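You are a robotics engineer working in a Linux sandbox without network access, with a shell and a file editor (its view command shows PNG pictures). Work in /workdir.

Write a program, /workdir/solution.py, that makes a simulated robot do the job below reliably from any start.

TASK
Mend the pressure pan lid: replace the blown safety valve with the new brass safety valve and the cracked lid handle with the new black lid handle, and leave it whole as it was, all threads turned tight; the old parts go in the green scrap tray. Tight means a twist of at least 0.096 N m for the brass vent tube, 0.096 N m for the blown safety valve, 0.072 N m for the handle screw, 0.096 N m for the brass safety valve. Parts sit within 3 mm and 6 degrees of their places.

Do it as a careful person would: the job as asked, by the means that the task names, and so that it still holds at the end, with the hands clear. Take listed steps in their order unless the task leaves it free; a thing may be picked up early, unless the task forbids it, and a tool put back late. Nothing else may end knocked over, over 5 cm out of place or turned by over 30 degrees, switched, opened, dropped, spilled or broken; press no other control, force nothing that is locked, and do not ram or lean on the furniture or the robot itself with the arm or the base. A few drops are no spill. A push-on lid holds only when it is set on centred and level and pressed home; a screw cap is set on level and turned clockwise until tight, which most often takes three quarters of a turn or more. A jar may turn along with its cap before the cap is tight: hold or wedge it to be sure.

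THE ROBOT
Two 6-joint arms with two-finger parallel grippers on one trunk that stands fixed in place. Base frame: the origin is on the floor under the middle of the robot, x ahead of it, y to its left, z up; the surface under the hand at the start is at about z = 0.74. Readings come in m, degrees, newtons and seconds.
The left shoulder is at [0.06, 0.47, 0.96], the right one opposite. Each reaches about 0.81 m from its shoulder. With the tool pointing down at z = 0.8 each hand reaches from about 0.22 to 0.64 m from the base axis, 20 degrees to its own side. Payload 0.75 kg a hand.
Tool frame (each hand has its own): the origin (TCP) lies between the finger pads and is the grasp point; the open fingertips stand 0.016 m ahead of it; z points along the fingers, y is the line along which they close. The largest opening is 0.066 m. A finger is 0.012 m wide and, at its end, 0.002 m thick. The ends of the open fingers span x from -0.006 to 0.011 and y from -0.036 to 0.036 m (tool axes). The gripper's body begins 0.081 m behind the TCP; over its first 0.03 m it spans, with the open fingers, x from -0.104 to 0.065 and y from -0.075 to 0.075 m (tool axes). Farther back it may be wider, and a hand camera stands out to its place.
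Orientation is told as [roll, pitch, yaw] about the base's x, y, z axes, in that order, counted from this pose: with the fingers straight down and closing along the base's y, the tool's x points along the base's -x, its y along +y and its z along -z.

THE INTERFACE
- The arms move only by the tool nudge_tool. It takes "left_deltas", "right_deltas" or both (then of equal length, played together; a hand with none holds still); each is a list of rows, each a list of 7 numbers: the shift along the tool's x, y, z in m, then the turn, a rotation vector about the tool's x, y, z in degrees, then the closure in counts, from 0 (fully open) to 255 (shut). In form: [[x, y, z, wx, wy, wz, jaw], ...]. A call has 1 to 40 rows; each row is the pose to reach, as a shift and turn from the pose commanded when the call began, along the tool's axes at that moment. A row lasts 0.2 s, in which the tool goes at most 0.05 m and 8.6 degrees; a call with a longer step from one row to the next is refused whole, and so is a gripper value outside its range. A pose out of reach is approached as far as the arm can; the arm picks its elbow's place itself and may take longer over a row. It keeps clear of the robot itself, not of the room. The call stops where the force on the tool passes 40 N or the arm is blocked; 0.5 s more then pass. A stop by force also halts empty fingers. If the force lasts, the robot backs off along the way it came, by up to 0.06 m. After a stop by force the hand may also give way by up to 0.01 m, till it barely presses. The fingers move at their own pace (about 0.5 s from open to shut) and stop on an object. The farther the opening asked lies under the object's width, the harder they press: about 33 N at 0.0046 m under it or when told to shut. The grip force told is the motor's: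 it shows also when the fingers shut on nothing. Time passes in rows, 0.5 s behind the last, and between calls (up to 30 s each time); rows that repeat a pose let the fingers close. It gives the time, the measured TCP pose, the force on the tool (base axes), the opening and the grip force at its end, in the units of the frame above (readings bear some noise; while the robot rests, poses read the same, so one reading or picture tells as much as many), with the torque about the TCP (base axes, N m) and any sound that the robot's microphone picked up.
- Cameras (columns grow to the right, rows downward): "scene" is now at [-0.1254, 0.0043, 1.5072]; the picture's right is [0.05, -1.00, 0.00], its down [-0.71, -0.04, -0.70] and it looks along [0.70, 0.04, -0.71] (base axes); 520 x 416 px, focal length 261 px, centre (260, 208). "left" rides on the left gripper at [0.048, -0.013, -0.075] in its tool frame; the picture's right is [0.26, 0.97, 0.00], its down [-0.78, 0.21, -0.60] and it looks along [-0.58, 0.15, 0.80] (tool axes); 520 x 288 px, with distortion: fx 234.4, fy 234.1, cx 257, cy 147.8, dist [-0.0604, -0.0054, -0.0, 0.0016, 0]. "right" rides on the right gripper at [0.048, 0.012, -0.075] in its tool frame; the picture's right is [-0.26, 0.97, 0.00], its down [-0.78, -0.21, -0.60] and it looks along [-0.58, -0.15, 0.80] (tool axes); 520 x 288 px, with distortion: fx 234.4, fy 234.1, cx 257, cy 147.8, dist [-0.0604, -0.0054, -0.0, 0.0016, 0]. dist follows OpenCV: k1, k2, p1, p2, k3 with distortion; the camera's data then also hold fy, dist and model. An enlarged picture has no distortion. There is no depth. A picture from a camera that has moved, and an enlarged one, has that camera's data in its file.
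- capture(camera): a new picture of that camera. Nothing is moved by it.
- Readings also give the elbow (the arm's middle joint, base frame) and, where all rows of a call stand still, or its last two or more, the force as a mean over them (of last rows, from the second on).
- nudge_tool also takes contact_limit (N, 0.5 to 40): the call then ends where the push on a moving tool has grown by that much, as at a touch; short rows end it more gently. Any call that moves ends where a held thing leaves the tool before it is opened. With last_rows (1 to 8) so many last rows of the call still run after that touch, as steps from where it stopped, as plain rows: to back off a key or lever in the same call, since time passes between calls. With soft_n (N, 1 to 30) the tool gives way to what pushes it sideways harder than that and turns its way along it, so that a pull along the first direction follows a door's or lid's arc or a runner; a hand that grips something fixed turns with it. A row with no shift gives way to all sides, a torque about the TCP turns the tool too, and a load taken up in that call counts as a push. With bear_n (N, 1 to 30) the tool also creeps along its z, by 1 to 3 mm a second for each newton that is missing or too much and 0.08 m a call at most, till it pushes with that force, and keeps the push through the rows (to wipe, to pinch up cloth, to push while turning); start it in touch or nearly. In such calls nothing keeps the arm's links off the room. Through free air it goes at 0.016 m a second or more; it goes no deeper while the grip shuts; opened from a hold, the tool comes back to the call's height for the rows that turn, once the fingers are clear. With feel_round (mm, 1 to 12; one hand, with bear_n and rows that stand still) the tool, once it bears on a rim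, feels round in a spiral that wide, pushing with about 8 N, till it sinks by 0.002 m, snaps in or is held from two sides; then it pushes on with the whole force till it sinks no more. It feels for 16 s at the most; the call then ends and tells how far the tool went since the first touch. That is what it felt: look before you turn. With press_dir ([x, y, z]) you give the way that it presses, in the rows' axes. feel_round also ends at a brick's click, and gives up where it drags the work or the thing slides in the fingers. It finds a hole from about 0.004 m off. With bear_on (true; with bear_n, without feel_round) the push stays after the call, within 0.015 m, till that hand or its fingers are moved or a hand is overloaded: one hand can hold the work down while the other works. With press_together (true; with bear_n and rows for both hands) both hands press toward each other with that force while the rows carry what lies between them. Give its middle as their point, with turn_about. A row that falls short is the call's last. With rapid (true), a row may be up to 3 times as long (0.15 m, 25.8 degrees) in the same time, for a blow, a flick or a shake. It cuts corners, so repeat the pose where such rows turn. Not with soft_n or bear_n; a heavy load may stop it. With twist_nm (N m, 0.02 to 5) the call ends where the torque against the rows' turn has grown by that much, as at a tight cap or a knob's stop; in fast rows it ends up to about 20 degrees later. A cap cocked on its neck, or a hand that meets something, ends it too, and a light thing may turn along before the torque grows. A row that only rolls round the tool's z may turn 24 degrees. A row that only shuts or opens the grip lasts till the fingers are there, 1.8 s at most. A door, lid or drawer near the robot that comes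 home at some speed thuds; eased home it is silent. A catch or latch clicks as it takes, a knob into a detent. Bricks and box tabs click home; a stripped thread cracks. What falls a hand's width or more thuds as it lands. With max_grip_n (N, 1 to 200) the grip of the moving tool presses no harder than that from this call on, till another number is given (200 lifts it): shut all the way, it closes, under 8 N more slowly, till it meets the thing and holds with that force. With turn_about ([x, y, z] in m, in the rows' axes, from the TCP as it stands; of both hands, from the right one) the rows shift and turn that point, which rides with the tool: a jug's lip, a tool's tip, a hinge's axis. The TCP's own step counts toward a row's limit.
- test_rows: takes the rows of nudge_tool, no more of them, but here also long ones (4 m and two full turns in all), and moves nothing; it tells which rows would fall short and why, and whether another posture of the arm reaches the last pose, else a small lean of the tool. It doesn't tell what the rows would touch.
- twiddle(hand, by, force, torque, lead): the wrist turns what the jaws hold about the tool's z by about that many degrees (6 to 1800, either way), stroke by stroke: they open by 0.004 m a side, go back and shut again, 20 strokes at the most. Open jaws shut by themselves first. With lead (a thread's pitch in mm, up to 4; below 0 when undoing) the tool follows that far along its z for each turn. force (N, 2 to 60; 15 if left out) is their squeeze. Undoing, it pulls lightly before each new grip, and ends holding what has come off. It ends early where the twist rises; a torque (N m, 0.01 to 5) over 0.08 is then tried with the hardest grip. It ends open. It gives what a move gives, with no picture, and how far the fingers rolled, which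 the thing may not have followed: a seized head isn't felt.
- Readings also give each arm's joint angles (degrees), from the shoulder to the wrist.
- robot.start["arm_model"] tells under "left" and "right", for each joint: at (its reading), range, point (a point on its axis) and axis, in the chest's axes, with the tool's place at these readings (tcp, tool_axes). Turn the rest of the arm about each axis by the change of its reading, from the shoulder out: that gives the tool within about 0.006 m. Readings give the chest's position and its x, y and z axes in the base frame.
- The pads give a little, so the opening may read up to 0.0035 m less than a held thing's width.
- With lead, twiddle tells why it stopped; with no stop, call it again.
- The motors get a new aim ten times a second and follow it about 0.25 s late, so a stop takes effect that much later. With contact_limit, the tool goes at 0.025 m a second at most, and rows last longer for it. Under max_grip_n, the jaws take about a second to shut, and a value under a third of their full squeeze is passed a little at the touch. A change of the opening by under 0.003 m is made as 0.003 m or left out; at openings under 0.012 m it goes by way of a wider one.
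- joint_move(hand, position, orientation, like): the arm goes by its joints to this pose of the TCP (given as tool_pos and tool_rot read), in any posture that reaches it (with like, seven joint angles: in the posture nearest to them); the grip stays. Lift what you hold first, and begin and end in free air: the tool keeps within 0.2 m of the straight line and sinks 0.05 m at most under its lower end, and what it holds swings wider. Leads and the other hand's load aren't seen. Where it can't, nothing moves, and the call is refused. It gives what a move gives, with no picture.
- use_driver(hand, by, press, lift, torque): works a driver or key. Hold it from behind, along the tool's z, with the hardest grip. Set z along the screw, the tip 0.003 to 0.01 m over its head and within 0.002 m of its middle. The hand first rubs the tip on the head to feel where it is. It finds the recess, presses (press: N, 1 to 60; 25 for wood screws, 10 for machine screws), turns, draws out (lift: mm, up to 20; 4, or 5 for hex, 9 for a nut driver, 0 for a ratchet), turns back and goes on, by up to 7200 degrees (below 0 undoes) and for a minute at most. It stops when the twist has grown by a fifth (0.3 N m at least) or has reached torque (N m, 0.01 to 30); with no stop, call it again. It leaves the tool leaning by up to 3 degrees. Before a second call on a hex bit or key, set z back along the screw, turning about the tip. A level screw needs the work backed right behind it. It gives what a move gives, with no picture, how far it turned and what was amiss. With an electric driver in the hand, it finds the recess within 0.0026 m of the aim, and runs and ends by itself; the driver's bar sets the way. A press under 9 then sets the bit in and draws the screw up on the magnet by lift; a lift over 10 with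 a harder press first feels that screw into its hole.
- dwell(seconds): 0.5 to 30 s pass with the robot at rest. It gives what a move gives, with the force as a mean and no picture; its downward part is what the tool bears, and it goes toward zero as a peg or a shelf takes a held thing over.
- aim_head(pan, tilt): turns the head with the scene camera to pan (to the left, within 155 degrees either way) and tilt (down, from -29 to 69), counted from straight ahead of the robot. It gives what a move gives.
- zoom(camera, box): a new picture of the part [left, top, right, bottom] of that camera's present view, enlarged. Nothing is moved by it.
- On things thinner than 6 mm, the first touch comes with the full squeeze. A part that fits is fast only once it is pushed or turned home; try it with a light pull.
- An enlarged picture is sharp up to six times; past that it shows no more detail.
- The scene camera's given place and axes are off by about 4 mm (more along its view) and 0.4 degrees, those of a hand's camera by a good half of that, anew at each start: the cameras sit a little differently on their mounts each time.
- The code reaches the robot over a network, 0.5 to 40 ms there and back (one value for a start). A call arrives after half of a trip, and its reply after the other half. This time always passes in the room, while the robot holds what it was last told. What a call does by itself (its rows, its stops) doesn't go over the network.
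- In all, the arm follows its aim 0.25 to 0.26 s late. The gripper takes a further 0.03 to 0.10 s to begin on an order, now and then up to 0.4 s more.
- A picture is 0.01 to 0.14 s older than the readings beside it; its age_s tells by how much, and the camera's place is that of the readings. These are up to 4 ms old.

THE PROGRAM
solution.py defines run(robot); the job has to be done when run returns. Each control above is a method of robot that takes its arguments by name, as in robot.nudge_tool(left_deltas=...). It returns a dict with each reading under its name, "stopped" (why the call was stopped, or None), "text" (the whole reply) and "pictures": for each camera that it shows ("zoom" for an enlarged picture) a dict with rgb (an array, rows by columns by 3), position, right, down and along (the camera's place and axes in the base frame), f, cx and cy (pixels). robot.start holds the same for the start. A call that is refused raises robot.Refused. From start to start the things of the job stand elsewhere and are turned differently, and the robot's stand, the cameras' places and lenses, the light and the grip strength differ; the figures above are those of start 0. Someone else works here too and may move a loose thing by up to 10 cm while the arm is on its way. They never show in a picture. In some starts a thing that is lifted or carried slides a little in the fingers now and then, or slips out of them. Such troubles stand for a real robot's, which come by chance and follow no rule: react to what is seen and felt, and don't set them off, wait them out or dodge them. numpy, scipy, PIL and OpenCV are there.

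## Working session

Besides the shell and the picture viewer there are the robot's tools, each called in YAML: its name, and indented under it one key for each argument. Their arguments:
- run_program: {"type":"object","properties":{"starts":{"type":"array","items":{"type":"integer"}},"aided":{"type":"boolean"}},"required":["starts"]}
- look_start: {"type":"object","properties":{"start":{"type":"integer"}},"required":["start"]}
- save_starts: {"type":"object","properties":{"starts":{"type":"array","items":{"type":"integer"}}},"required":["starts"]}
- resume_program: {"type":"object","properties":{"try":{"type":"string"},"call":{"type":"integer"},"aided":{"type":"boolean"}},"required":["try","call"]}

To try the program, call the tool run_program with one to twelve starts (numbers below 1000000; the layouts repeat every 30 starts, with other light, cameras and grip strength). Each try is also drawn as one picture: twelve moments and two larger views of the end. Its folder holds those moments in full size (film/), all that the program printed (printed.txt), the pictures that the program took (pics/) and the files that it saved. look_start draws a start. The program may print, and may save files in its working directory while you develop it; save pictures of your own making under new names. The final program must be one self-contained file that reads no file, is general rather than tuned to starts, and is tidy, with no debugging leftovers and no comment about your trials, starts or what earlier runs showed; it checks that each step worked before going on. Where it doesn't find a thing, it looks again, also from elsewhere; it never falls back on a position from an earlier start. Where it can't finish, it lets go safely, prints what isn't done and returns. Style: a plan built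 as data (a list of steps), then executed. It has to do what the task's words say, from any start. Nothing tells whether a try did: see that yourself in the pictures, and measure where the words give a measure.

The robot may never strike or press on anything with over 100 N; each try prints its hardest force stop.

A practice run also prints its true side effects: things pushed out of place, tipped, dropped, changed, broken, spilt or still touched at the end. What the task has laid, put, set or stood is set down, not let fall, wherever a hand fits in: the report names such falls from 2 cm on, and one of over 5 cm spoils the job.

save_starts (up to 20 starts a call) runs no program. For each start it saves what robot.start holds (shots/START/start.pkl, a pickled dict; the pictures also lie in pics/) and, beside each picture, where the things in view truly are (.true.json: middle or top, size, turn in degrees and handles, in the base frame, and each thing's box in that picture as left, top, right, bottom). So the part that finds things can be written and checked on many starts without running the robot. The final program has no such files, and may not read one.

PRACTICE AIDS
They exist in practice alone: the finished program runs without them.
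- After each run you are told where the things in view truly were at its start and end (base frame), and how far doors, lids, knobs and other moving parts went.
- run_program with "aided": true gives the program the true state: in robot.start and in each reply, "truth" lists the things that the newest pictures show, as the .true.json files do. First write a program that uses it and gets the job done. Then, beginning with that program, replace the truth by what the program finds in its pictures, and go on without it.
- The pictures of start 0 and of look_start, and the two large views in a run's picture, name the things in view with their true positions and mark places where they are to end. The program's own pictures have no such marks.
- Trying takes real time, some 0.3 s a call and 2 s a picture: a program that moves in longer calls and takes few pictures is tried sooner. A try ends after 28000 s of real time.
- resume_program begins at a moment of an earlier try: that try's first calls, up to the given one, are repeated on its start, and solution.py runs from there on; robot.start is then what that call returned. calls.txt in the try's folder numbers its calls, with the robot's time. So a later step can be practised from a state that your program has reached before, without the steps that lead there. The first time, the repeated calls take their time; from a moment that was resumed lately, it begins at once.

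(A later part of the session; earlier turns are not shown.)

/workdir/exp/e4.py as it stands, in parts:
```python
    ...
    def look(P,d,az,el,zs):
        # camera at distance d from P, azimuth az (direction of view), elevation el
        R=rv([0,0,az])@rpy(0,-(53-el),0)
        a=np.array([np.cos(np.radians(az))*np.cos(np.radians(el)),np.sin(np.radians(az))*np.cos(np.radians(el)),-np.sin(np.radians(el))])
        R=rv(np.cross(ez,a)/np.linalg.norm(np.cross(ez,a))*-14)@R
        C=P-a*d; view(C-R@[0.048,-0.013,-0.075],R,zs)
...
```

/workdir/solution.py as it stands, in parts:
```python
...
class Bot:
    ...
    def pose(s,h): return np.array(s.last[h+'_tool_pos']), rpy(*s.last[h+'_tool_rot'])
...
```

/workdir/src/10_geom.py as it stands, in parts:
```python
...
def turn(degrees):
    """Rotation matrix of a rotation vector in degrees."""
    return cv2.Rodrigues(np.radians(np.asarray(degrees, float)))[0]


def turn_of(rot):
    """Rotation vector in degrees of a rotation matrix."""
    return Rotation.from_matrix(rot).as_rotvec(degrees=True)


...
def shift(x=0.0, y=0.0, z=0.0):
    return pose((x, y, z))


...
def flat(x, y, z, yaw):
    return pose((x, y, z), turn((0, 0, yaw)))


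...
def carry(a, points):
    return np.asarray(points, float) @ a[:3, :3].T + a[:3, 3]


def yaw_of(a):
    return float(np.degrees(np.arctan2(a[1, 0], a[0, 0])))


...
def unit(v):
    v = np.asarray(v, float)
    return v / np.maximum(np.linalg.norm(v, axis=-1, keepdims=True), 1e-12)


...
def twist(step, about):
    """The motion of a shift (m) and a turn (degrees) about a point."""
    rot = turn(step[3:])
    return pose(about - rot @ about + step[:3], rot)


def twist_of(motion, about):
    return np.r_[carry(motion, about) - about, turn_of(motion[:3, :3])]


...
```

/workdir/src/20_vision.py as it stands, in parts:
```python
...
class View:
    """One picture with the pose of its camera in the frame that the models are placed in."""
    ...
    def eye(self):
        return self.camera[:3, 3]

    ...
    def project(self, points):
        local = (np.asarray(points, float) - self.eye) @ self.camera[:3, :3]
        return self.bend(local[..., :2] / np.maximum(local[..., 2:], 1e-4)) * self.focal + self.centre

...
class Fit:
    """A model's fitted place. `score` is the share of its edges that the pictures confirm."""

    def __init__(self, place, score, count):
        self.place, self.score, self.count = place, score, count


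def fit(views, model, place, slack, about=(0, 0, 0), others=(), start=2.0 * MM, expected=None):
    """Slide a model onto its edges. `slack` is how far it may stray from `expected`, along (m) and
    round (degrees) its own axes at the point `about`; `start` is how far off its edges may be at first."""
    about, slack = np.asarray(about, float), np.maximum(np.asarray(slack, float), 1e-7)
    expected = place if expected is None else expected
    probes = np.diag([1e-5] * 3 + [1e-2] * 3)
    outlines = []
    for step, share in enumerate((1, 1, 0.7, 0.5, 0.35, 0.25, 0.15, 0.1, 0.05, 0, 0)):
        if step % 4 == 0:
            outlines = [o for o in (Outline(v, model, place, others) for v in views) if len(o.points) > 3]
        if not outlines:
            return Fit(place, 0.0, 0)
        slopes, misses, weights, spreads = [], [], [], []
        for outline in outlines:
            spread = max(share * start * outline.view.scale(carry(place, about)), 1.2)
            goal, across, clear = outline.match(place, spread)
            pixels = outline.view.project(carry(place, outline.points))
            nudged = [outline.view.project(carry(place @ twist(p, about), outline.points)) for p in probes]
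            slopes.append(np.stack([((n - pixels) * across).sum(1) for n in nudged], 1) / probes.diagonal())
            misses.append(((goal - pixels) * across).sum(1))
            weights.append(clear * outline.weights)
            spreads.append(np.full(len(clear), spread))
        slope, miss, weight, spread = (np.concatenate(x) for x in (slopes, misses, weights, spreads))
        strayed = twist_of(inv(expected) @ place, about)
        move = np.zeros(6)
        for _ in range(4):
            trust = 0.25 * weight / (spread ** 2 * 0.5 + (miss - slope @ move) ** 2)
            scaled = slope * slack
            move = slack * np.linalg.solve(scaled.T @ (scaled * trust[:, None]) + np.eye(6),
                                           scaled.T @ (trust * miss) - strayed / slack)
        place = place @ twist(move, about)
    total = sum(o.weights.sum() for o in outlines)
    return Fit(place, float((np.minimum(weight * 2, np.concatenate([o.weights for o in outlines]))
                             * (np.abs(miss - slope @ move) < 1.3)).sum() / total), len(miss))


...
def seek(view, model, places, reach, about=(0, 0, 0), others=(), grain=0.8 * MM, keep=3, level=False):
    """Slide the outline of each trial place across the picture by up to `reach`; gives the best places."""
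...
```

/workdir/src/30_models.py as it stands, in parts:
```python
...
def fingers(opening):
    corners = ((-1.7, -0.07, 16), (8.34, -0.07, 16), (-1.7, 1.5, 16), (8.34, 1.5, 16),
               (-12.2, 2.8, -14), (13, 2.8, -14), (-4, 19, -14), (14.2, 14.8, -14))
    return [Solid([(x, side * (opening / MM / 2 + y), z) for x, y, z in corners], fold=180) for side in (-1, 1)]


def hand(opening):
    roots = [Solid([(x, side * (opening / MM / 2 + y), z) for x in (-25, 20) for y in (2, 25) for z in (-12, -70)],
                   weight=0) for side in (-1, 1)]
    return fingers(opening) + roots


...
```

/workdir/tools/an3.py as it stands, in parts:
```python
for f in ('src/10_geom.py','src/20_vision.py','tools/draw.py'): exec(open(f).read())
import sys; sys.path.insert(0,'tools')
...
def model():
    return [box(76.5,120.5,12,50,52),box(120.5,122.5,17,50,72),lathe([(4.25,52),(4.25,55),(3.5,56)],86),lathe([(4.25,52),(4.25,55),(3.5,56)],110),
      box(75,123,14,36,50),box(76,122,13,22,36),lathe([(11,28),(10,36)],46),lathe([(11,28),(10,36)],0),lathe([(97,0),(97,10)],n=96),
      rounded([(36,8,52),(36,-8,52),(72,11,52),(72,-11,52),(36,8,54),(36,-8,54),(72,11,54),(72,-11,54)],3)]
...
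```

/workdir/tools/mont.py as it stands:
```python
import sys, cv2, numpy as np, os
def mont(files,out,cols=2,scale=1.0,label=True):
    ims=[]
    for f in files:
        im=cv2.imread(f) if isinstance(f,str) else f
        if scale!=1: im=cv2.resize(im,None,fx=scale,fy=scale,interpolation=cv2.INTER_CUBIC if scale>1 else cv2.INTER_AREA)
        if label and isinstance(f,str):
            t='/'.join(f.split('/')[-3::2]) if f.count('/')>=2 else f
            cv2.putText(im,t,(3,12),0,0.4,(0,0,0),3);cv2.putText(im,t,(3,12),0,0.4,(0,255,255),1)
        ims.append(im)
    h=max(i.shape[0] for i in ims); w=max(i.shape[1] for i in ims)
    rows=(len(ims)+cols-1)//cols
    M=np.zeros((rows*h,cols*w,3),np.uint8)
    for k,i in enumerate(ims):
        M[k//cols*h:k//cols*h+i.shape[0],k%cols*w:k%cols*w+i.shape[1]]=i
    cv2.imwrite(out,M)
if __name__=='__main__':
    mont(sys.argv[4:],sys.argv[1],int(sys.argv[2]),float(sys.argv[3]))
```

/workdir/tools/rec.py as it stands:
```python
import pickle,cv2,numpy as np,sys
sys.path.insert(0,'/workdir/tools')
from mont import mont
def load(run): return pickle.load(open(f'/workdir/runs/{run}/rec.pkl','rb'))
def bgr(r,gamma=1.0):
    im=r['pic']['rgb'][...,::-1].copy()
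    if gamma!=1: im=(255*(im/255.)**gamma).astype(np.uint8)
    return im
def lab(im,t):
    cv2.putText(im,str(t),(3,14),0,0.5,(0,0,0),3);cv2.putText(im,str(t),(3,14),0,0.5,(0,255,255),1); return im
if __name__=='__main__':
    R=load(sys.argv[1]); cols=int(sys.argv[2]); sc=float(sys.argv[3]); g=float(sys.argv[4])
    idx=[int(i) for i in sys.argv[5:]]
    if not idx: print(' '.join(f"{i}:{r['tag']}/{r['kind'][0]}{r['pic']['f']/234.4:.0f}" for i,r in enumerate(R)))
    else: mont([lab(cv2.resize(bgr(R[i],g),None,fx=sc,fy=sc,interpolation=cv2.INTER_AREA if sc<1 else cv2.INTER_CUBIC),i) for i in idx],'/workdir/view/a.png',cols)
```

```bash
cd /workdir; python3 - <<'E'
s=open('src/20_vision.py').read()
s=s.replace('''    """A model's fitted place. `score` is the share of its edges that the pictures confirm."""

    def __init__(self, place, score, count):
        self.place, self.score, self.count = place, score, count
''','''    """A model's fitted place. `score` is the share of its edges that the pictures confirm, and `doubt`
    the covariance of the place, along and round its own axes at the point `about`."""

    def __init__(self, place, score=0.0, count=0, about=None, doubt=None):
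        self.place, self.score, self.count, self.about, self.doubt = place, score, count, about, doubt
''')
s=s.replace("return Fit(place, 0.0, 0)","return Fit(place)")
s=s.replace('''            move = slack * np.linalg.solve(scaled.T @ (scaled * trust[:, None]) + np.eye(6),
                                           scaled.T @ (trust * miss) - strayed / slack)
''','''            doubt = np.linalg.inv(scaled.T @ (scaled * trust[:, None]) + np.eye(6))
            move = slack * (doubt @ (scaled.T @ (trust * miss) - strayed / slack))
''')
s=s.replace('''    total = sum(o.weights.sum() for o in outlines)
    return Fit(place, float((np.minimum(weight * 2, np.concatenate([o.weights for o in outlines]))
                             * (np.abs(miss - slope @ move) < 1.3)).sum() / total), len(miss))
''','''    full = np.concatenate([o.weights for o in outlines])
    score = (np.minimum(weight * 2, full) * (np.abs(miss - slope @ move) < 1.3)).sum() / full.sum()
    return Fit(place, float(score), len(miss), about, doubt * np.outer(slack, slack))
''')
open('src/20_vision.py','w').write(s)
E
cat > src/40_arm.py <<'E'


# ---------------------------------------------------------------- the arms

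JOINTS = [0, 1, 3, 4, 5, 6]
PLAY = np.array([0.14, 0.85, 0.38, 0.17, 0.28, 0.15])
OFFSET_DOUBT = np.array([1.0, 1.0, 1.0, 2.0, 2.0, 2.0])
JAW_COUNTS, JAW_OPENINGS = [255, 210, 200, 150, 80, 0], [0.0, 11.8, 14.0, 26.9, 45.1, 66.1]


class Trouble(Exception):
    """A step did not work."""


class Link:
    """Calls the robot and keeps its newest readings."""

    def __init__(self, robot):
        self.robot, self.now = robot, robot.start

    def call(self, control, **arguments):
        reply = getattr(self.robot, control)(**arguments)
        if "left_tool_pos" in reply:
            self.now = reply
        return reply

    def picture(self, camera):
        return self.call("capture", camera=camera)["pictures"][camera]

    def enlarged(self, camera, view, pixel, times):
        half = np.array([view.width, view.height]) / times / 2
        middle = np.clip(pixel, half, (view.width, view.height) - half)
        corners = [float(x) for x in (*(middle - half), *(middle + half))]
        return self.call("zoom", camera=camera, box=corners)["pictures"]["zoom"]


class Chain:
    """The kinematics of one arm, angles in degrees."""

    def __init__(self, model, chest):
        self.zero = np.array(model["at"])[JOINTS]
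        self.limits = np.array(model["range"])[JOINTS]
        self.points = carry(chest, np.array(model["point"])[JOINTS])
        self.axes = unit(np.array(model["axis"])[JOINTS]) @ chest[:3, :3].T
        u, _, v = np.linalg.svd(np.array(model["tool_axes"]).T)
        self.end = chest @ pose(model["tcp"], u @ v)

    def walk(self, joints):
        """The tool's pose, and a point on each joint's axis with its direction."""
        motion, points, axes = np.eye(4), [], []
        for point, axis, angle in zip(self.points, self.axes, joints - self.zero):
            points.append(carry(motion, point)), axes.append(motion[:3, :3] @ axis)
            motion = motion @ twist(np.r_[0, 0, 0, axis * angle], point)
        return motion @ self.end, np.array(points), np.array(axes)

    def forward(self, joints):
        return self.walk(joints)[0]

    def slopes(self, joints, point):
        """How a point that rides with the tool shifts (m) and turns (degrees) for a degree of each joint."""
        _, points, axes = self.walk(joints)
        return np.vstack([np.radians(np.cross(axes, point - points)).T, axes.T])

    def solve(self, goal, joints):
        """The joint angles nearest to the given ones that reach a pose, or None."""
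        joints, weights = np.array(joints, float), np.r_[[300.0] * 3, [1.0] * 3]
        for _ in range(60):
            here = self.forward(joints)
            miss = twist_of(goal @ inv(here), here[:3, 3]) * weights
            if np.abs(miss).max() < 1e-3:
                return joints
            slopes = self.slopes(joints, here[:3, 3]) * weights[:, None]
            step = np.linalg.solve(slopes.T @ slopes + 1e-4 * np.eye(6), slopes.T @ miss)
            joints += step * min(1.0, 12 / max(np.abs(step).max(), 1e-9))
        return None


def between(a, b, share):
    return pose(a[:3, 3] + share * (b[:3, 3] - a[:3, 3]),
                turn(share * turn_of(b[:3, :3] @ a[:3, :3].T)) @ a[:3, :3])


def gap(a, b):
    """How far two poses lie apart, in m and in degrees."""
    return np.linalg.norm(a[:3, 3] - b[:3, 3]), np.linalg.norm(turn_of(a[:3, :3].T @ b[:3, :3]))


class Arm:
    """One arm with its hand and camera.

    The joints truly stand a few degrees off their readings; `offsets` is learnt from every look at a
    thing that lies level. They also stick: `lead` is how far each joint's command is ahead of it."""

    def __init__(self, link, side):
        self.link, self.side = link, side
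        start = link.robot.start
        chest = pose(start["chest position"], np.array(start["chest axes"], float).T)
        self.chain = Chain(start["arm_model"][side], chest)
        self.offsets, self.doubt = np.zeros(6), np.diag(np.r_[OFFSET_DOUBT ** 2, np.ones(4)])
        self.learnt_at, self.landmark = None, None
        self.mount = np.eye(4)
        self.lead = np.zeros(6)
        self.jaw = 0.0
        self.read()

    def reading(self, name):
        return np.array(self.link.now[f"{self.side}_{name}"], float)

    def read(self):
        rot = Rotation.from_euler("xyz", self.reading("tool_rot"), degrees=True).as_matrix() @ DOWNWARD
        self.told = pose(self.reading("tool_pos"), rot)
        angles = self.reading("joint angles")[JOINTS]
        solved = self.chain.solve(self.told, angles)
        self.joints = angles if solved is None else solved
        self.opening = float(self.reading("opening"))

    @property
    def tool(self):
        return self.chain.forward(self.joints + self.offsets)

    def joints_for(self, goal, near=None):
        joints = self.chain.solve(goal, (self.joints if near is None else near) + self.offsets)
        return None if joints is None else joints - self.offsets

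    def set_jaw(self, opening):
        if opening is not None:
            self.jaw = float(np.interp(opening / MM, JAW_OPENINGS, JAW_COUNTS))

    def play(self, aims, jaws=None, **options):
        """One call through the given joint commands. Gives the reply."""
        before = self.joints
        back = inv(self.chain.forward(before + self.lead))
        steps = [back @ self.chain.forward(aim) for aim in aims]
        jaws = [self.jaw] * len(aims) if jaws is None else jaws
        rows = [[float(x) for x in (*step[:3, 3], *turn_of(step[:3, :3]), jaw)] for step, jaw in zip(steps, jaws)]
        reply = self.link.call("nudge_tool", **{f"{self.side}_deltas": rows}, **options)
        self.read()
        if reply["stopped"]:
            self.lead = np.clip(self.lead + self.joints - before, -PLAY, PLAY)
        else:
            self.lead = np.clip(aims[-1] - self.joints, -1.15 * PLAY, 1.15 * PLAY)
        return reply

    def route(self, goals, pace, turn_pace):
        """Joint commands along straight lines through the goals, each joint led by what it sticks."""
        aims, here, joints, lead = [], self.tool, self.joints, self.lead
        for goal in goals:
            length, angle = gap(here, goal)
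            rows = int(max(1, np.ceil(length / pace), np.ceil(angle / turn_pace)))
            for row in range(1, rows + 1):
                reached = self.joints_for(between(here, goal, row / rows), joints)
                if reached is None:
                    raise Trouble(f"a place is out of the {self.side} arm's reach")
                way = np.clip((reached - joints) * rows / (0.6 * PLAY), -1, 1)
                lead = lead + np.abs(way) ** 2 * (np.sign(way) * PLAY - lead) if row == 1 or rows > 4 else lead
                aims.append(reached + lead)
                joints = reached
            here = goal
        return aims

    def move(self, *goals, opening=None, pace=0.03, turn_pace=7.0, **options):
        """Go through the goals. Gives why the move was stopped, or None."""
        self.set_jaw(opening)
        aims = self.route(goals, pace, turn_pace)
        calls = int(np.ceil(len(aims) / 24))
        for part in np.array_split(np.array(aims), calls):
            stopped = self.play(list(part), **options)["stopped"]
            if stopped:
                return stopped
        return None

    def settle(self, goal, point=(0, 0, 0.016), level=0.4 * MM, height=0.6 * MM, tries=10):
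        """Small steps till a point of the tool is at its goal. Gives what is left."""
        for _ in range(tries):
            miss = carry(goal, point) - carry(self.tool, point)
            if np.linalg.norm(miss[:2]) < level and abs(miss[2]) < height:
                break
            if np.linalg.norm(miss) > 4 * MM:
                self.move(goal)
                continue
            slopes = self.chain.slopes(self.joints + self.offsets, carry(self.tool, point))
            want = np.r_[miss, twist_of(goal @ inv(self.tool), np.zeros(3))[3:]]
            weights = np.r_[1 / level, 1 / level, 1 / height, 1.0, 1.0, 2.0]
            best = None
            for chosen in JOINT_CHOICES:
                part = slopes[:, chosen] * weights[:, None]
                step = np.linalg.lstsq(part, want * weights, rcond=None)[0]
                cost = ((part @ step - want * weights) ** 2).sum() + ((part * STICK[chosen]) ** 2).sum()
                if best is None or cost < best[0]:
                    best = cost, chosen, step
            _, chosen, step = best
            aim = self.joints + self.lead
            ahead = np.maximum(np.sign(step) * self.lead[chosen] + 0.5 * np.abs(step), np.abs(step) + 0.8 * PLAY[chosen])
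            aim[chosen] = self.joints[chosen] + np.sign(step) * ahead
            self.play([aim])
        return carry(goal, point) - carry(self.tool, point)

    def grip(self, opening, **options):
        """Move only the fingers. Gives the opening reached."""
        self.set_jaw(opening)
        self.play([self.joints + self.lead] * 2, **options)
        return self.opening

    # ------------------------------------------------------------ seeing

    def views(self, *targets, whole=True):
        """The camera's picture and, for each (point, times), an enlarged one round that point."""
        frame = self.tool @ self.mount @ inv(self.told)
        wide = View(self.link.picture(self.side), frame)
        return [wide] * whole + [View(self.link.enlarged(self.side, wide, wide.project(point), times), frame)
                                 for point, times in targets]

    def in_view(self):
        """The hand, as something that hides other things."""
        return hand(self.opening), self.tool, 2.5 * MM

    def learn(self, seen, height, same):
        """Improve the joint offsets from the fit of a thing that lies level at a known height. With `same`
        it hasn't moved since this arm's last look. Gives its place with the improved offsets."""
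        local = inv(self.tool) @ seen.place
        point = carry(seen.place, seen.about)
        doubt = self.doubt
        if self.learnt_at is not None:
            travel = np.abs(self.joints - self.learnt_at)
            doubt[:6, :6] += np.diag(0.03 ** 2 + (0.004 * travel) ** 2 + (0.002 * travel[:5].sum()) ** 2)
        origin = carry(seen.place, seen.about * (1, 1, 0)) if not same else None
        if not same or self.landmark is None:
            self.landmark = flat(*seen.place[:2, 3], height, yaw_of(seen.place))
            doubt[6:], doubt[:, 6:] = 0.0, 0.0
            doubt[6:, 6:] = np.diag([0.05, 0.05, 0.001, 20.0]) ** 2
        mark = self.landmark
        miss = twist_of(mark @ inv(seen.place), point)
        slopes = np.zeros((6, 10))
        slopes[:, :6] = self.chain.slopes(self.joints + self.offsets, point)
        slopes[:3, 6:9] = -np.eye(3)
        slopes[:, 9] = -np.r_[np.radians(np.cross(UP, point - mark[:3, 3])), UP]
        axes = np.kron(np.eye(2), seen.place[:3, :3])
        noise = axes @ seen.doubt @ axes.T + np.diag([0.2 * MM] * 3 + [0.12] * 3) ** 2
        spread = slopes @ doubt @ slopes.T + noise
        if same and miss @ np.linalg.solve(spread, miss) > 25:
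            return self.learn(seen, height, False)
        gain = doubt @ slopes.T @ np.linalg.inv(spread)
        change = gain @ miss
        self.doubt = doubt - gain @ slopes @ doubt
        self.offsets = self.offsets + change[:6]
        self.landmark = flat(*(mark[:3, 3] + change[6:9]), yaw_of(mark) + change[9])
        self.learnt_at = self.joints
        place = self.tool @ local
        level = flat(0, 0, 0, yaw_of(place))
        return pose(carry(place, seen.about) - carry(level, seen.about)) @ level

    def calibrate(self):
        """Find how the camera sits on its mount, from how it sees the fingers."""
        about, groups = np.array([0.003, 0, 0.016]), []
        for opening in (0.014, 0.05):
            self.grip(opening)
            back = inv(self.tool)
            tips = [about] if opening < 0.02 else [about + (0, side * self.opening / 2, 0) for side in (-1, 1)]
            views = self.views(*[(carry(self.tool, tip - (0, 0, 0.006)), 3.5) for tip in tips], whole=False)
            for view in views:
                view.camera, view.model = back @ view.camera, fingers(self.opening)
            groups += views
        tries = [fit(groups, None, place, [3 * MM] * 3 + [0.25] * 3, (0.048, 0, -0.075), expected=np.eye(4), start=3 * MM)
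                 for _, place in seek(groups[0], groups[0].model, [np.eye(4)], 7 * MM, about, grain=0.3 * MM)]
        best = max(tries, key=lambda f: f.score)
        self.mount = inv(best.place) @ self.mount
        return best


STICK = np.array([0.06, 0.10, 0.12, 0.10, 0.12, 0.08])
JOINT_CHOICES = [[j for j in range(6) if k >> j & 1] for k in range(1, 64)]
E
sed -i 's/outlines = \[o for o in (Outline(v, model, place, others) for v in views) if len(o.points) > 3\]/outlines = [o for o in (Outline(v, model or v.model, place, others) for v in views) if len(o.points) > 3]/' src/20_vision.py
cat > exp/dev.py <<'E'

# ======== dev only
import pickle,time as _time
np.set_printoptions(precision=2,suppress=True,linewidth=200)
def tw(a,b,about=(0,0,0)): return twist_of(inv(a)@b,np.array(about,float))*[1e3,1e3,1e3,1,1,1]
def thing(truth,name): return [t for t in truth if t['name']==name]
REC=[]; CALLS=[]; TAG=['']
_call=Link.call
def _spy(s,control,**k):
    r=_call(s,control,**k)
    CALLS.append(dict(control=control,args=k,tag=TAG[0],reply={a:v for a,v in r.items() if a not in('pictures',)}))
    for c,p in r.get('pictures',{}).items():
        REC.append(dict(cam=k.get('camera'),kind=c,pic=p,tag=TAG[0],call=len(CALLS),read={a:v for a,v in s.now.items() if a not in('pictures','text','truth','arm_model')},truth=r.get('truth')))
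    return r
Link.call=_spy
_views=Arm.views
def _v(s,*a,**k):
    n=len(REC); out=_views(s,*a,**k)
    for r in REC[n:]: r['frame']=s.tool@s.mount@inv(s.told); r['tool']=s.tool
    return out
Arm.views=_v
def dump(**extra):
    for r in REC:
        r['pic']=dict(r['pic']); 
        if not isinstance(r['pic']['rgb'],bytes): r['pic']['rgb']=cv2.imencode('.png',np.asarray(r['pic']['rgb']))[1].tobytes()
    pickle.dump(REC,open('rec.pkl','wb')); pickle.dump(dict(calls=CALLS,**extra),open('calls.pkl','wb'))
def show(a,tag=''):
    L=a.link.now; h=a.side
    print(tag,'#%d'%len(CALLS),'t',L['t'],'F',L[h+'_wrist_force'],'T',L[h+'_torque'],'op',L[h+'_opening'],L[h+'_grip_force'],'q',a.joints.round(1),L.get('stopped') or '')
def down(yaw): return turn((0,0,yaw))@DOWNWARD
E
python3 - <<'E'
s=open('/workdir/tools/rec.py').read()
s=s.replace("def load(run): return pickle.load(open(f'/workdir/runs/{run}/rec.pkl','rb'))","""def load(run):
    R=pickle.load(open(f'/workdir/runs/{run}/rec.pkl','rb'))
    for r in R:
        if isinstance(r['pic']['rgb'],bytes): r['pic']['rgb']=cv2.imdecode(np.frombuffer(r['pic']['rgb'],np.uint8),1)
    return R""")
open('/workdir/tools/rec.py','w').write(s)
E
cat > exp/e7.py <<'E'
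def look_lid(a,L,M,about,same,zoom=3,reach=0.012):
    V=a.views((carry(L,about),zoom)); o=[a.in_view()]
    c=[L] if reach<0.003 else [p for s,p in seek(V[1],M,[L],reach,about,o)]
    f=max((fit(V,M,p,[0.01]*3+[2]*3,about,o) for p in c),key=lambda f:f.score)
    L2=a.learn(f,0.74,same)
    print('look',round(f.score,2),f.count,'raw',tw(L,f.place,about),'new',tw(L,L2,about),'offs',a.offsets)
    REC[-1]['L']=REC[-2]['L']=f.place
    return L2
def run(robot):
  try:
    link=Link(robot); a=Arm(link,'left'); b=Arm(link,'right')
    T=robot.start['truth']
    w=np.array(thing(T,'small whistle weight')[0]['centre']); yaw=thing(T,'pressure pan lid')[0]['yaw']
    L=flat(w[0],w[1],0.74,yaw); M=LID+HANDLE+GUARD+SCREW_HEADS; about=np.array([0.098,0,0.052])
    b.move(pose((0.3,-0.4,1.05),down(0)))
    f=a.calibrate(); print('mount',f.score,tw(np.eye(4),a.mount))
    def at(h,ang=0,x=86): return L@shift(x*MM,0,(52+16+h)*MM)@pose(rot=down(ang))
    a.move(at(80),opening=0.03); show(a)
    L=look_lid(a,L,M,about,False,reach=0.02)
    a.move(at(25),opening=0.02); L=look_lid(a,L,M,about,True)
    a.move(at(8),opening=0.016); print(a.settle(at(8))*1e3); show(a); L=look_lid(a,L,M,about,True,reach=0)
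    print(a.settle(at(8))*1e3); show(a)
    a.move(at(1),pace=0.002); print(tw(at(1),a.tool)); show(a)
    print(a.settle(at(0.6))*1e3); show(a)
    L=look_lid(a,L,M,about,True,reach=0,zoom=5); print(tw(at(0),a.tool))
    a.grip(0); show(a,'shut'); a.views((carry(L,(0.086,0,0.054)),6))
    r=link.call('twiddle',hand='left',by=-360,force=30,lead=-0.7); a.read(); print(r['text']); 
    a.views((carry(L,(0.086,0,0.054)),6))
    r=link.call('twiddle',hand='left',by=-720,force=30,lead=-0.7); a.read(); print(r['text']); 
    a.views((carry(L,(0.086,0,0.054)),6))
  finally: dump()
E
cat > mk.sh <<'E'
#!/bin/bash
cat src/*.py exp/dev.py "$@" > solution.py; python3 -c "import ast;ast.parse(open('solution.py').read())"
E
chmod +x mk.sh; ./mk.sh exp/e7.py
```

```text
(no output)
```

run_program:
  starts: [5]
  aided: true

```text
start 5: the program ran to its end; ended at 150 s after 49 calls; force stops 0; side effects: cracked handle is still touched; picture: runs/010_start5/film.png
truly, at the start (base frame, m): pressure pan lid middle [0.421, 0.212, 0.76], turned -87.0 degrees; black lid handle middle [0.46, 0.572, 0.773], turned -2.0 degrees; steel hand guard middle [0.425, 0.124, 0.801], turned -87.0 degrees; brass vent tube middle [0.42, 0.224, 0.787], turned -87.0 degrees; small whistle weight middle [0.42, 0.224, 0.802], turned -87.0 degrees; brass safety valve middle [0.311, 0.43, 0.753], turned -100.0 degrees; handle screw middle [0.424, 0.138, 0.785], turned -87.0 degrees; handle screw middle [0.425, 0.114, 0.785], turned -87.0 degrees; blown safety valve middle [0.422, 0.178, 0.779], turned -87.0 degrees; cracked lid handle middle [0.427, 0.08, 0.769], turned -87.0 degrees; scrap tray top [0.437, -0.151, 0.744], turned -87.0 degrees; green scrap tray middle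 [0.437, -0.151, 0.755], turned -87.0 degrees; cross screwdriver middle [0.456, 0.445, 0.759], turned -2.0 degrees; repair tray middle [0.458, 0.507, 0.76], turned -92.0 degrees
truly, at the end (base frame, m): pressure pan lid middle [0.379, 0.206, 0.76], turned -52.0 degrees; black lid handle middle [0.46, 0.572, 0.773], turned -2.0 degrees; steel hand guard middle [0.433, 0.136, 0.801], turned -52.0 degrees; brass vent tube middle [0.372, 0.215, 0.787], turned -52.0 degrees; small whistle weight middle [0.372, 0.215, 0.802], turned -52.0 degrees; brass safety valve middle [0.311, 0.43, 0.753], turned -100.0 degrees; handle screw middle [0.425, 0.147, 0.786], turned -81.0 degrees; handle screw middle [0.439, 0.128, 0.785], turned -52.0 degrees; cracked lid handle middle [0.46, 0.101, 0.769], turned -52.0 degrees; scrap tray top [0.437, -0.151, 0.744], turned -87.0 degrees; green scrap tray middle [0.437, -0.151, 0.755], turned -87.0 degrees; cross screwdriver middle [0.456, 0.445, 0.759], turned -2.0 degrees; pan lid leaflet middle [0.782, 0.138, 0.873], turned -95.0 degrees; repair tray middle [0.458, 0.507, 0.76], turned -92.0 degrees
0.0161 0.0 q [ 43.7  38.2  80.7  -2.7  61.2 -46.2] 
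look 0.76 595 raw [ 0.28 -0.04  0.13 -0.14 -0.03 -0.02] new [ 0.2   0.64 -0.07  0.    0.   -0.14] offs [-0.54  0.2  -0.8   2.4   0.92  0.15]
[ 0.08 -0.01 -0.08]
 #27 t 20.1 F [-0.2, 0.2, 0.5] T [-0.17, -0.09, 0.04] op 0.0161 0.0 q [ 43.7  38.2  80.7  -2.7  61.2 -46.2] 
[-1.47 -0.07 -1.57 -0.15 -0.1  -0.04]
 #28 t 21.6 F [-0.1, -1.4, 2.9] T [0.16, 0.09, 0.03] op 0.0161 0.1 q [ 43.8  38.6  81.2  -2.5  59.8 -46.4] 
[-0.51 -0.73 -0.42]
 #38 t 28.8 F [-0.7, 2.9, 6.0] T [0.01, -0.23, 0.01] op 0.0163 0.7 q [ 43.1  38.9  80.9  -1.2  60.3 -47.9] 
look 0.71 441 raw [-0.33  0.09  0.46  0.11 -0.27  0.11] new [ 0.01 -0.05  0.3   0.    0.    0.42] offs [-0.49  0.26 -0.88  2.4   0.99  0.51]
[ 0.52  0.76 -0.56  1.07 -0.49  0.28]
shut #41 t 30.1 F [-4.2, 6.1, 4.3] T [-0.06, -0.3, -0.01] op 0.0079 33.3 q [ 42.9  38.9  80.8  -0.9  60.4 -48.2] 
t: 125.1
left_tool_pos: [0.4262, 0.1353, 0.7891]
left_tool_rot: [0.1, -1.5, 117.3]
left_wrist_force: [-2.2, 2.3, 0.0]
left_mean force: [-1.96, 2.14, -0.33]
left_torque: [-0.1, -0.13, -0.03]
left_opening: 0.066
left_grip_force: 0.1
left_joint angles: [42.6, 41.8, 0.0, 79.4, -0.4, 60.3, 160.1]
left_elbow: [0.2401, 0.305, 1.1441]
right_tool_pos: [0.2945, -0.4021, 1.0521]
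right_tool_rot: [1.1, 0.2, -0.2]
right_wrist_force: [0.1, -0.2, 0.6]
right_mean force: [0.12, 0.07, -0.11]
right_torque: [0.0, 0.02, -0.01]
right_opening: 0.066
right_grip_force: 0.0
right_joint angles: [15.2, -21.8, 0.0, 113.5, 1.1, 88.2, 15.3]
right_elbow: [0.0061, -0.4848, 1.2611]
chest position: [0.0001, -0.0, 0.9601]
chest axes: [[1.0, 0.0, 0.0], [0.0, 1.0, 0.0], [0.0, 0.0, 1.0]]
head pan, tilt: [18.1, 58.5]
fingers rolled: -334.0
strokes: 7
t: 150.1
left_tool_pos: [0.4274, 0.1413, 0.7896]
left_tool_rot: [-0.4, -2.6, 131.9]
left_wrist_force: [-0.3, 0.9, 0.0]
left_torque: [0.33, 0.07, -0.21]
left_opening: 0.0312
left_grip_force: 33.2
left_joint angles: [42.1, 41.9, 0.0, 79.1, -0.8, 61.5, 174.3]
left_elbow: [0.241, 0.306, 1.144]
right_tool_pos: [0.2945, -0.4021, 1.0521]
right_tool_rot: [1.1, 0.2, -0.2]
right_wrist_force: [0.7, 0.4, 0.6]
right_torque: [0.01, 0.01, -0.01]
right_opening: 0.066
right_grip_force: 0.0
right_joint angles: [15.2, -21.8, 0.0, 113.5, 1.1, 88.2, 15.3]
right_elbow: [0.0061, -0.4848, 1.2611]
chest position: [0.0001, -0.0, 0.9601]
chest axes: [[1.0, 0.0, 0.0], [0.0, 1.0, 0.0], [0.0, 0.0, 1.0]]
head pan, tilt: [18.1, 58.5]
fingers rolled: -3.0
strokes: 3
stopped: the arm has no room for the strokes
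```

```bash
cd /workdir; head -12 runs/010_start5/printed.txt; python3 tools/rec.py 010_start5 1 1 1; python3 tools/rec.py 010_start5 3 1 0.8 1 3 8 9 10 11 12 14 16
```

```text
mount 0.7497858917651979 [-1.6  -0.28 -1.86  0.02 -0.14  0.02]
 #9 t 9.8 F [-5.1, 5.6, 0.5] T [0.23, 0.09, 0.02] op 0.0299 0.1 q [ 42.2  32.3  76.8  -0.   71.6 -44.6] 
look 0.79 1140 raw [ 1.67  2.07 -2.76  1.85  1.25 -3.78] new [ 7.21 -7.34  0.15  0.    0.   -3.09] offs [-0.04 -0.25 -0.06  2.26  0.79 -0.07]
look 0.79 865 raw [-0.38 -0.72  0.52 -0.05  0.38 -0.15] new [-1.05  3.5   0.32  0.    0.    0.75] offs [-0.48  0.11 -0.67  2.42  0.89  0.32]
[ 0.11  0.27 -0.21]
 #25 t 20.1 F [-0.2, 0.2, 0.5] T [-0.17, -0.09, 0.04] op 0.0161 0.0 q [ 43.7  38.2  80.7  -2.7  61.2 -46.2] 
look 0.76 595 raw [ 0.28 -0.04  0.13 -0.14 -0.03 -0.02] new [ 0.2   0.64 -0.07  0.    0.   -0.14] offs [-0.54  0.2  -0.8   2.4   0.92  0.15]
[ 0.08 -0.01 -0.08]
 #27 t 20.1 F [-0.2, 0.2, 0.5] T [-0.17, -0.09, 0.04] op 0.0161 0.0 q [ 43.7  38.2  80.7  -2.7  61.2 -46.2] 
[-1.47 -0.07 -1.57 -0.15 -0.1  -0.04]
 #28 t 21.6 F [-0.1, -1.4, 2.9] T [0.16, 0.09, 0.03] op 0.0161 0.1 q [ 43.8  38.6  81.2  -2.5  59.8 -46.4] 
[-0.51 -0.73 -0.42]
0:/l1 1:/z3 2:/l1 3:/z3 4:/z3 5:/l1 6:/z3 7:/l1 8:/z3 9:/l1 10:/z3 11:/l1 12:/z5 13:/l1 14:/z6 15:/l1 16:/z6 17:/l1 18:/z6
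```

View /workdir/view/a.png

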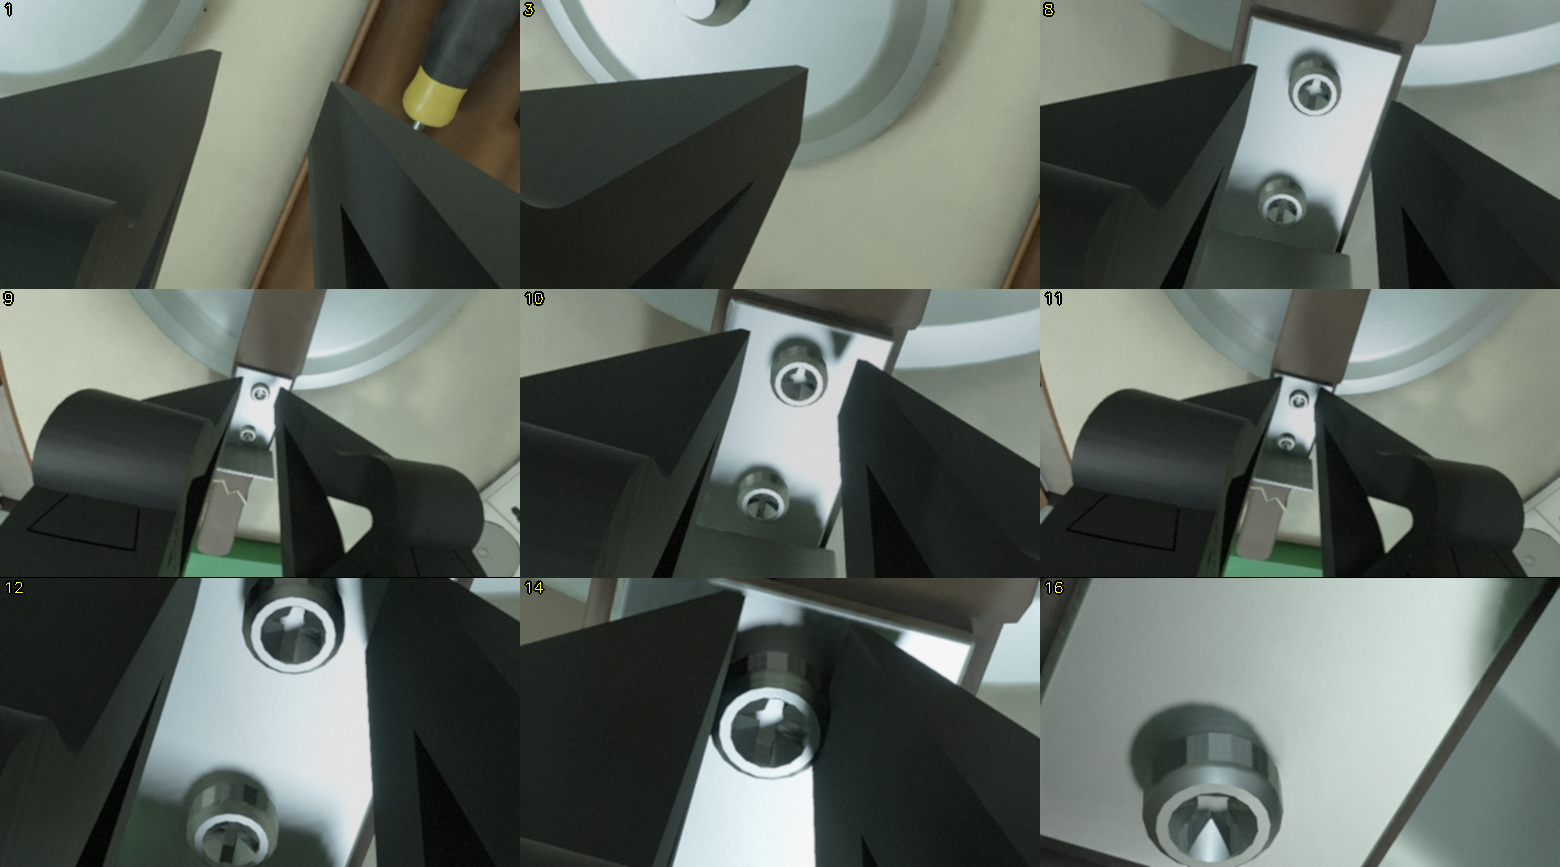

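```bash
cd /workdir; cat > tools/calls.py <<'E'
import glob,sys,pickle
for f in sorted(glob.glob('/workdir/src/[1-4]*.py')): exec(open(f).read())
np.set_printoptions(precision=2,suppress=True,linewidth=200)
def loadcalls(run,side='left'):
    D=pickle.load(open(f'/workdir/runs/{run}/calls.pkl','rb')); n=int(run.split('start')[1].split('_')[0])
    st=pickle.load(open(f'/workdir/shots/{n%30 if n%30<20 else 0}/start.pkl','rb'))
    ch=Chain(st['arm_model'][side],pose(st['chest position']))
    def told(r): return pose(r[side+'_tool_pos'],Rotation.from_euler('xyz',r[side+'_tool_rot'],degrees=True).as_matrix()@DOWNWARD)
    def q(r): return ch.solve(told(r),np.array(r[side+'_joint angles'])[JOINTS])
    return D,ch,told,q,st
if __name__=='__main__':
    side=sys.argv[4] if len(sys.argv)>4 else 'left'
    D,ch,told,q,st=loadcalls(sys.argv[1],side); prev=st; lag=np.zeros(6)
    for i,c in enumerate(D['calls']):
        r=c['reply']
        if 'left_tool_pos' not in r: continue
        rows=c['args'].get(side+'_deltas')
        if rows and int(sys.argv[2])<=i+1<=int(sys.argv[3]):
            q0=q(prev); w=np.array(rows[-1]); dc=ch.solve(told(prev)@pose(w[:3],turn(w[3:6])),q0)-q0; dm=q(r)-q0; lag+=dc-dm
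            print(i+1,len(rows),' | '.join(f'{a:5.2f} {b:5.2f} {l:5.2f}' for a,b,l in zip(dc,dm,lag)),(told(r)[:3,3]-told(prev)[:3,3])*1e3,r[side+'_wrist_force'],r[side+'_torque'],r[side+'_opening'],(r['stopped'] or '')[:30])
        prev=r
E
python3 tools/calls.py 010_start5 9 42
```

```text
9 13 17.62 17.33  0.29 | 38.19 37.85  0.35 | -19.09 -18.70 -0.40 |  0.14 -0.03  0.16 | -19.59 -19.12 -0.47 | -69.66 -69.36 -0.30 [  66.6 -192.3 -181. ] [-5.1, 5.6, 0.5] [0.23, 0.09, 0.02] 0.0299 
12 2  1.25  1.36  0.18 |  4.56  4.71  0.20 |  4.51  3.67  0.44 | -2.60 -2.64  0.20 | -8.96 -9.26 -0.17 | -1.94 -2.04 -0.20 [  0.   -4.9 -58.2] [0.1, 0.2, 2.9] [0.05, 0.09, 0.0] 0.02 
15 1  0.01 -0.01  0.20 |  1.50  1.44  0.26 |  0.74  0.77  0.41 |  0.18  0.10  0.28 | -2.10 -2.07 -0.20 |  0.31 -0.07  0.17 [ -1.    0.4 -16. ] [1.0, -0.9, 2.8] [0.13, 0.1, 0.0] 0.0161 
16 1  0.03 -0.02  0.25 | -1.70 -0.01 -1.44 | -0.13  0.13  0.15 |  0.09  0.14  0.23 |  0.55  0.60 -0.24 |  0.13  0.01  0.30 [-2.2  1.8 -0.5] [1.0, -1.3, -3.1] [-0.04, -0.04, 0.02] 0.0161 
17 1  0.04  0.11  0.18 | -0.39 -0.23 -1.60 | -0.52 -0.05 -0.31 | -0.05 -0.12  0.30 | -0.56 -0.70 -0.10 |  0.12  0.38  0.04 [ 2.  -2.8  2.2] [1.3, -0.9, -5.1] [0.14, 0.16, 0.05] 0.0161 
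18 1  0.00  0.00  0.18 | -0.19 -0.31 -1.48 | -0.00 -0.06 -0.26 |  0.00  0.02  0.29 |  0.32 -0.06  0.28 | -0.15 -0.01 -0.11 [ 0.9 -1.   2.9] [3.7, -3.3, -3.3] [0.0, 0.08, 0.0] 0.0161 
19 1  0.00  0.02  0.17 |  0.00 -0.08 -1.40 | -0.00 -0.02 -0.24 | -0.43 -0.32  0.17 |  0.22  0.09  0.41 |  0.00  0.17 -0.27 [0.6 0.6 0.8] [0.7, -1.8, -4.6] [-0.15, -0.12, -0.01] 0.0161 
20 1  0.00  0.00  0.16 | -0.00 -0.04 -1.36 | -0.00 -0.08 -0.16 |  0.24 -0.01  0.42 |  0.21  0.54  0.08 | -0.13 -0.21 -0.19 [-0.9  0.9  0.7] [1.3, 0.3, -4.8] [-0.1, -0.15, 0.0] 0.0161 
21 1 -0.00  0.01  0.15 |  1.55  0.07  0.12 |  0.01 -0.22  0.07 |  0.10  0.09  0.43 | -0.39  0.09 -0.39 |  0.00  0.06 -0.25 [ 0.4 -0.8  0.4] [-3.6, 4.0, 2.4] [0.06, 0.14, 0.02] 0.0161 
22 1 -0.00  0.05  0.10 |  0.12  0.20  0.04 |  0.00 -0.06  0.13 |  0.00 -0.01  0.44 | -0.00 -0.00 -0.39 |  0.00  0.06 -0.31 [-0.4 -0.2 -1.5] [-4.1, 5.3, 2.2] [0.06, 0.12, 0.04] 0.0161 
23 1  0.00 -0.03  0.13 |  0.00  0.06 -0.02 | -0.00 -0.16  0.30 |  0.00  0.09  0.35 |  0.00  0.03 -0.42 |  0.30 -0.07  0.06 [ 0.5 -0.5  0.2] [-6.9, 6.5, 1.2] [-0.15, -0.1, 0.01] 0.0161 
24 1  0.00  0.01  0.11 |  0.00 -0.00 -0.02 | -0.00  0.01  0.29 | -0.00  0.08  0.27 |  0.86  0.22  0.22 |  0.00  0.07 -0.01 [-0.8  0.3  0. ] [-1.0, 0.7, 1.2] [-0.07, -0.17, -0.01] 0.0161 
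25 1 -0.00 -0.01  0.12 |  0.00  0.02 -0.03 | -0.00 -0.01  0.29 | -0.36 -0.08 -0.01 |  0.00  0.06  0.16 |  0.00  0.03 -0.03 [ 0.1  0.4 -0.1] [-0.2, 0.2, 0.5] [-0.17, -0.09, 0.04] 0.0161 
28 4 -0.26  0.03 -0.16 |  0.72  0.39  0.29 |  0.81  0.45  0.66 |  0.64  0.23  0.40 | -1.95 -1.34 -0.45 | -0.57 -0.14 -0.46 [-0.1 -1.4 -5.5] [-0.1, -1.4, 2.9] [0.16, 0.09, 0.03] 0.0161 
29 1 -0.00 -0.02 -0.15 |  0.13  0.24  0.18 |  0.00 -0.11  0.77 | -0.66 -0.25 -0.01 |  0.00  0.07 -0.52 |  0.41 -0.10  0.04 [ 0.5  0.8 -1.5] [-1.8, 1.8, 3.4] [-0.17, -0.05, 0.0] 0.0158 
30 1  0.00 -0.02 -0.13 |  0.00  0.01  0.18 | -0.00 -0.01  0.78 | -0.00 -0.09  0.09 |  0.74  0.50 -0.28 |  0.11  0.12  0.02 [-0.9  1.5  0. ] [-3.4, 3.1, 3.7] [-0.21, -0.1, 0.0] 0.0161 
31 1 -0.00 -0.05 -0.08 |  0.00 -0.01  0.19 | -0.00  0.05  0.73 |  0.34  0.08  0.35 | -0.43  0.05 -0.76 | -0.00  0.12 -0.09 [-0.2  0.4 -0.1] [-4.3, 2.8, 5.0] [0.04, -0.05, -0.03] 0.0161 
32 1 -0.00 -0.07 -0.01 |  0.00  0.04  0.15 |  0.00 -0.04  0.77 |  0.12 -0.07  0.54 | -0.31 -0.50 -0.57 | -0.36  0.07 -0.52 [ 1.9 -0.7 -0.2] [-0.5, -0.5, 7.4] [0.12, 0.15, 0.08] 0.0158 
33 1  0.00 -0.18  0.17 |  0.00 -0.01  0.15 | -0.00  0.00  0.77 |  0.35  0.49  0.39 |  0.48  0.00 -0.09 | -0.39 -0.52 -0.39 [0.  0.1 0. ] [0.2, -1.2, 8.4] [-0.03, -0.22, 0.05] 0.0158 
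34 1  0.00  0.00  0.17 |  0.00 -0.01  0.16 | -0.00 -0.00  0.77 |  0.47  0.00  0.86 |  0.06  0.01 -0.04 | -0.41 -0.00 -0.80 [0.  0.  0.1] [2.6, -2.0, 7.6] [0.02, -0.1, 0.04] 0.0161 
35 1  0.00 -0.19  0.36 | -0.00 -0.02  0.18 |  0.00  0.02  0.75 |  0.32  0.49  0.69 |  0.06 -0.00  0.02 | -0.28 -0.53 -0.55 [0.  0.2 0. ] [2.3, -1.0, 8.3] [0.07, -0.16, 0.01] 0.0161 
36 1 -0.00 -0.04  0.40 |  0.00  0.12  0.06 | -0.00 -0.25  1.00 |  0.49  0.23  0.95 |  0.00  0.49 -0.47 | -0.43 -0.36 -0.63 [-0.6  0.1  0.1] [-2.7, 4.6, 5.6] [0.08, -0.15, -0.01] 0.0163 
37 1  0.00 -0.10  0.49 |  0.00 -0.01  0.08 | -0.00  0.05  0.95 |  0.18  0.25  0.89 |  0.00 -0.09 -0.37 |  0.00 -0.21 -0.41 [ 0.1  0.  -0.1] [1.9, 0.9, 6.8] [0.15, -0.04, -0.02] 0.0163 
38 1  0.00 -0.07  0.56 |  0.00 -0.01  0.09 | -0.00  0.01  0.94 |  0.25  0.16  0.97 |  0.00  0.00 -0.37 |  0.00 -0.14 -0.27 [0.  0.1 0. ] [-0.7, 2.9, 6.0] [0.01, -0.23, 0.01] 0.0163 
41 2  0.00 -0.11  0.67 |  0.00  0.03  0.05 |  0.00 -0.07  1.01 |  0.00  0.33  0.65 |  0.00  0.05 -0.42 |  0.00 -0.27  0.01 [ 0.1 -0.1  0. ] [-4.2, 6.1, 4.3] [-0.06, -0.3, -0.01] 0.0079 
```

```bash
cd /workdir; cat > exp/common.py <<'E'
def look_lid(a,L,M,about,same,zoom=3,reach=0.012):
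    V=a.views((carry(L,about),zoom)); o=[a.in_view()]
    c=[L] if reach<0.003 else [p for s,p in seek(V[1],M,[L],reach,about,o)]
    f=max((fit(V,M,p,[0.01]*3+[2]*3,about,o) for p in c),key=lambda f:f.score)
    L2=a.learn(f,0.74,same)
    print('look',round(f.score,2),f.count,'raw',tw(L,f.place,about),'new',tw(L,L2,about),'offs',a.offsets)
    REC[-1]['L']=REC[-2]['L']=f.place
    return L2
def descend(a,goal,start,steps=(0.6,0.35,0.15,0)):
    for s in steps:
        a.move(pose(UP*start*s)@goal,pace=0.01); print('   d',tw(goal,a.tool,(0,0,0.016)),a.reading('wrist_force'))
def strokes(a,n,sense,half,wide=0.0135,**k):
    a.set_jaw(wide); op=a.jaw; rows=[]
    def row(ang,j): rows.append([0,0,0,0,0,float(ang),j])
    row(-sense*half,op)
    for i in range(n):
        row(-sense*half,op); row(-sense*half,255); row(0,255); row(sense*half,255); row(sense*half,255); row(sense*half,op); row(0,op)
        if i<n-1: row(-sense*half,op)
    r=a.link.call('nudge_tool',**{a.side+'_deltas':rows},**k); a.read(); return r
def truths(*names):
    T=REC[-1]['truth']
    return [(t['name'],t['centre'],t['yaw'],t['tilt']) for t in T if any(n in t['name'] for n in names)]
E
cat > exp/e8.py <<'E'
def run(robot):
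  try:
    t0=_time.time()
    link=Link(robot); a=Arm(link,'left'); b=Arm(link,'right')
    T=robot.start['truth']
    w=np.array(thing(T,'small whistle weight')[0]['centre']); yaw=thing(T,'pressure pan lid')[0]['yaw']
    L=flat(w[0],w[1],0.74,yaw); M=LID+HANDLE+GUARD+SCREW_HEADS; about=np.array([0.098,0,0.052])
    b.move(pose((0.3,-0.4,1.05),down(0)))
    f=a.calibrate(); print('mount',f.score,tw(np.eye(4),a.mount))
    def at(h,ang=0,x=86): return L@shift(x*MM,0,(52+16+h)*MM)@pose(rot=down(ang))@shift(-0.001)
    a.move(at(80),opening=0.03); show(a)
    L=look_lid(a,L,M,about,False,reach=0.02)
    a.move(at(20),opening=0.016); L=look_lid(a,L,M,about,True)
    descend(a,at(1.3),0.018)
    L=look_lid(a,L,M,about,True,reach=0); print(tw(at(0),a.tool)); print('real',_time.time()-t0)
    for i in range(14):
        r=strokes(a,5,-1,18); show(a,'st'); print(tw(at(0),a.tool))
        a.views((carry(L,(0.086,0,0.054)),5),whole=False); print(truths('screw','pan lid'),'real',_time.time()-t0)
  finally: dump()
E
./mk.sh exp/common.py exp/e8.py
```

```text
(no output)
```

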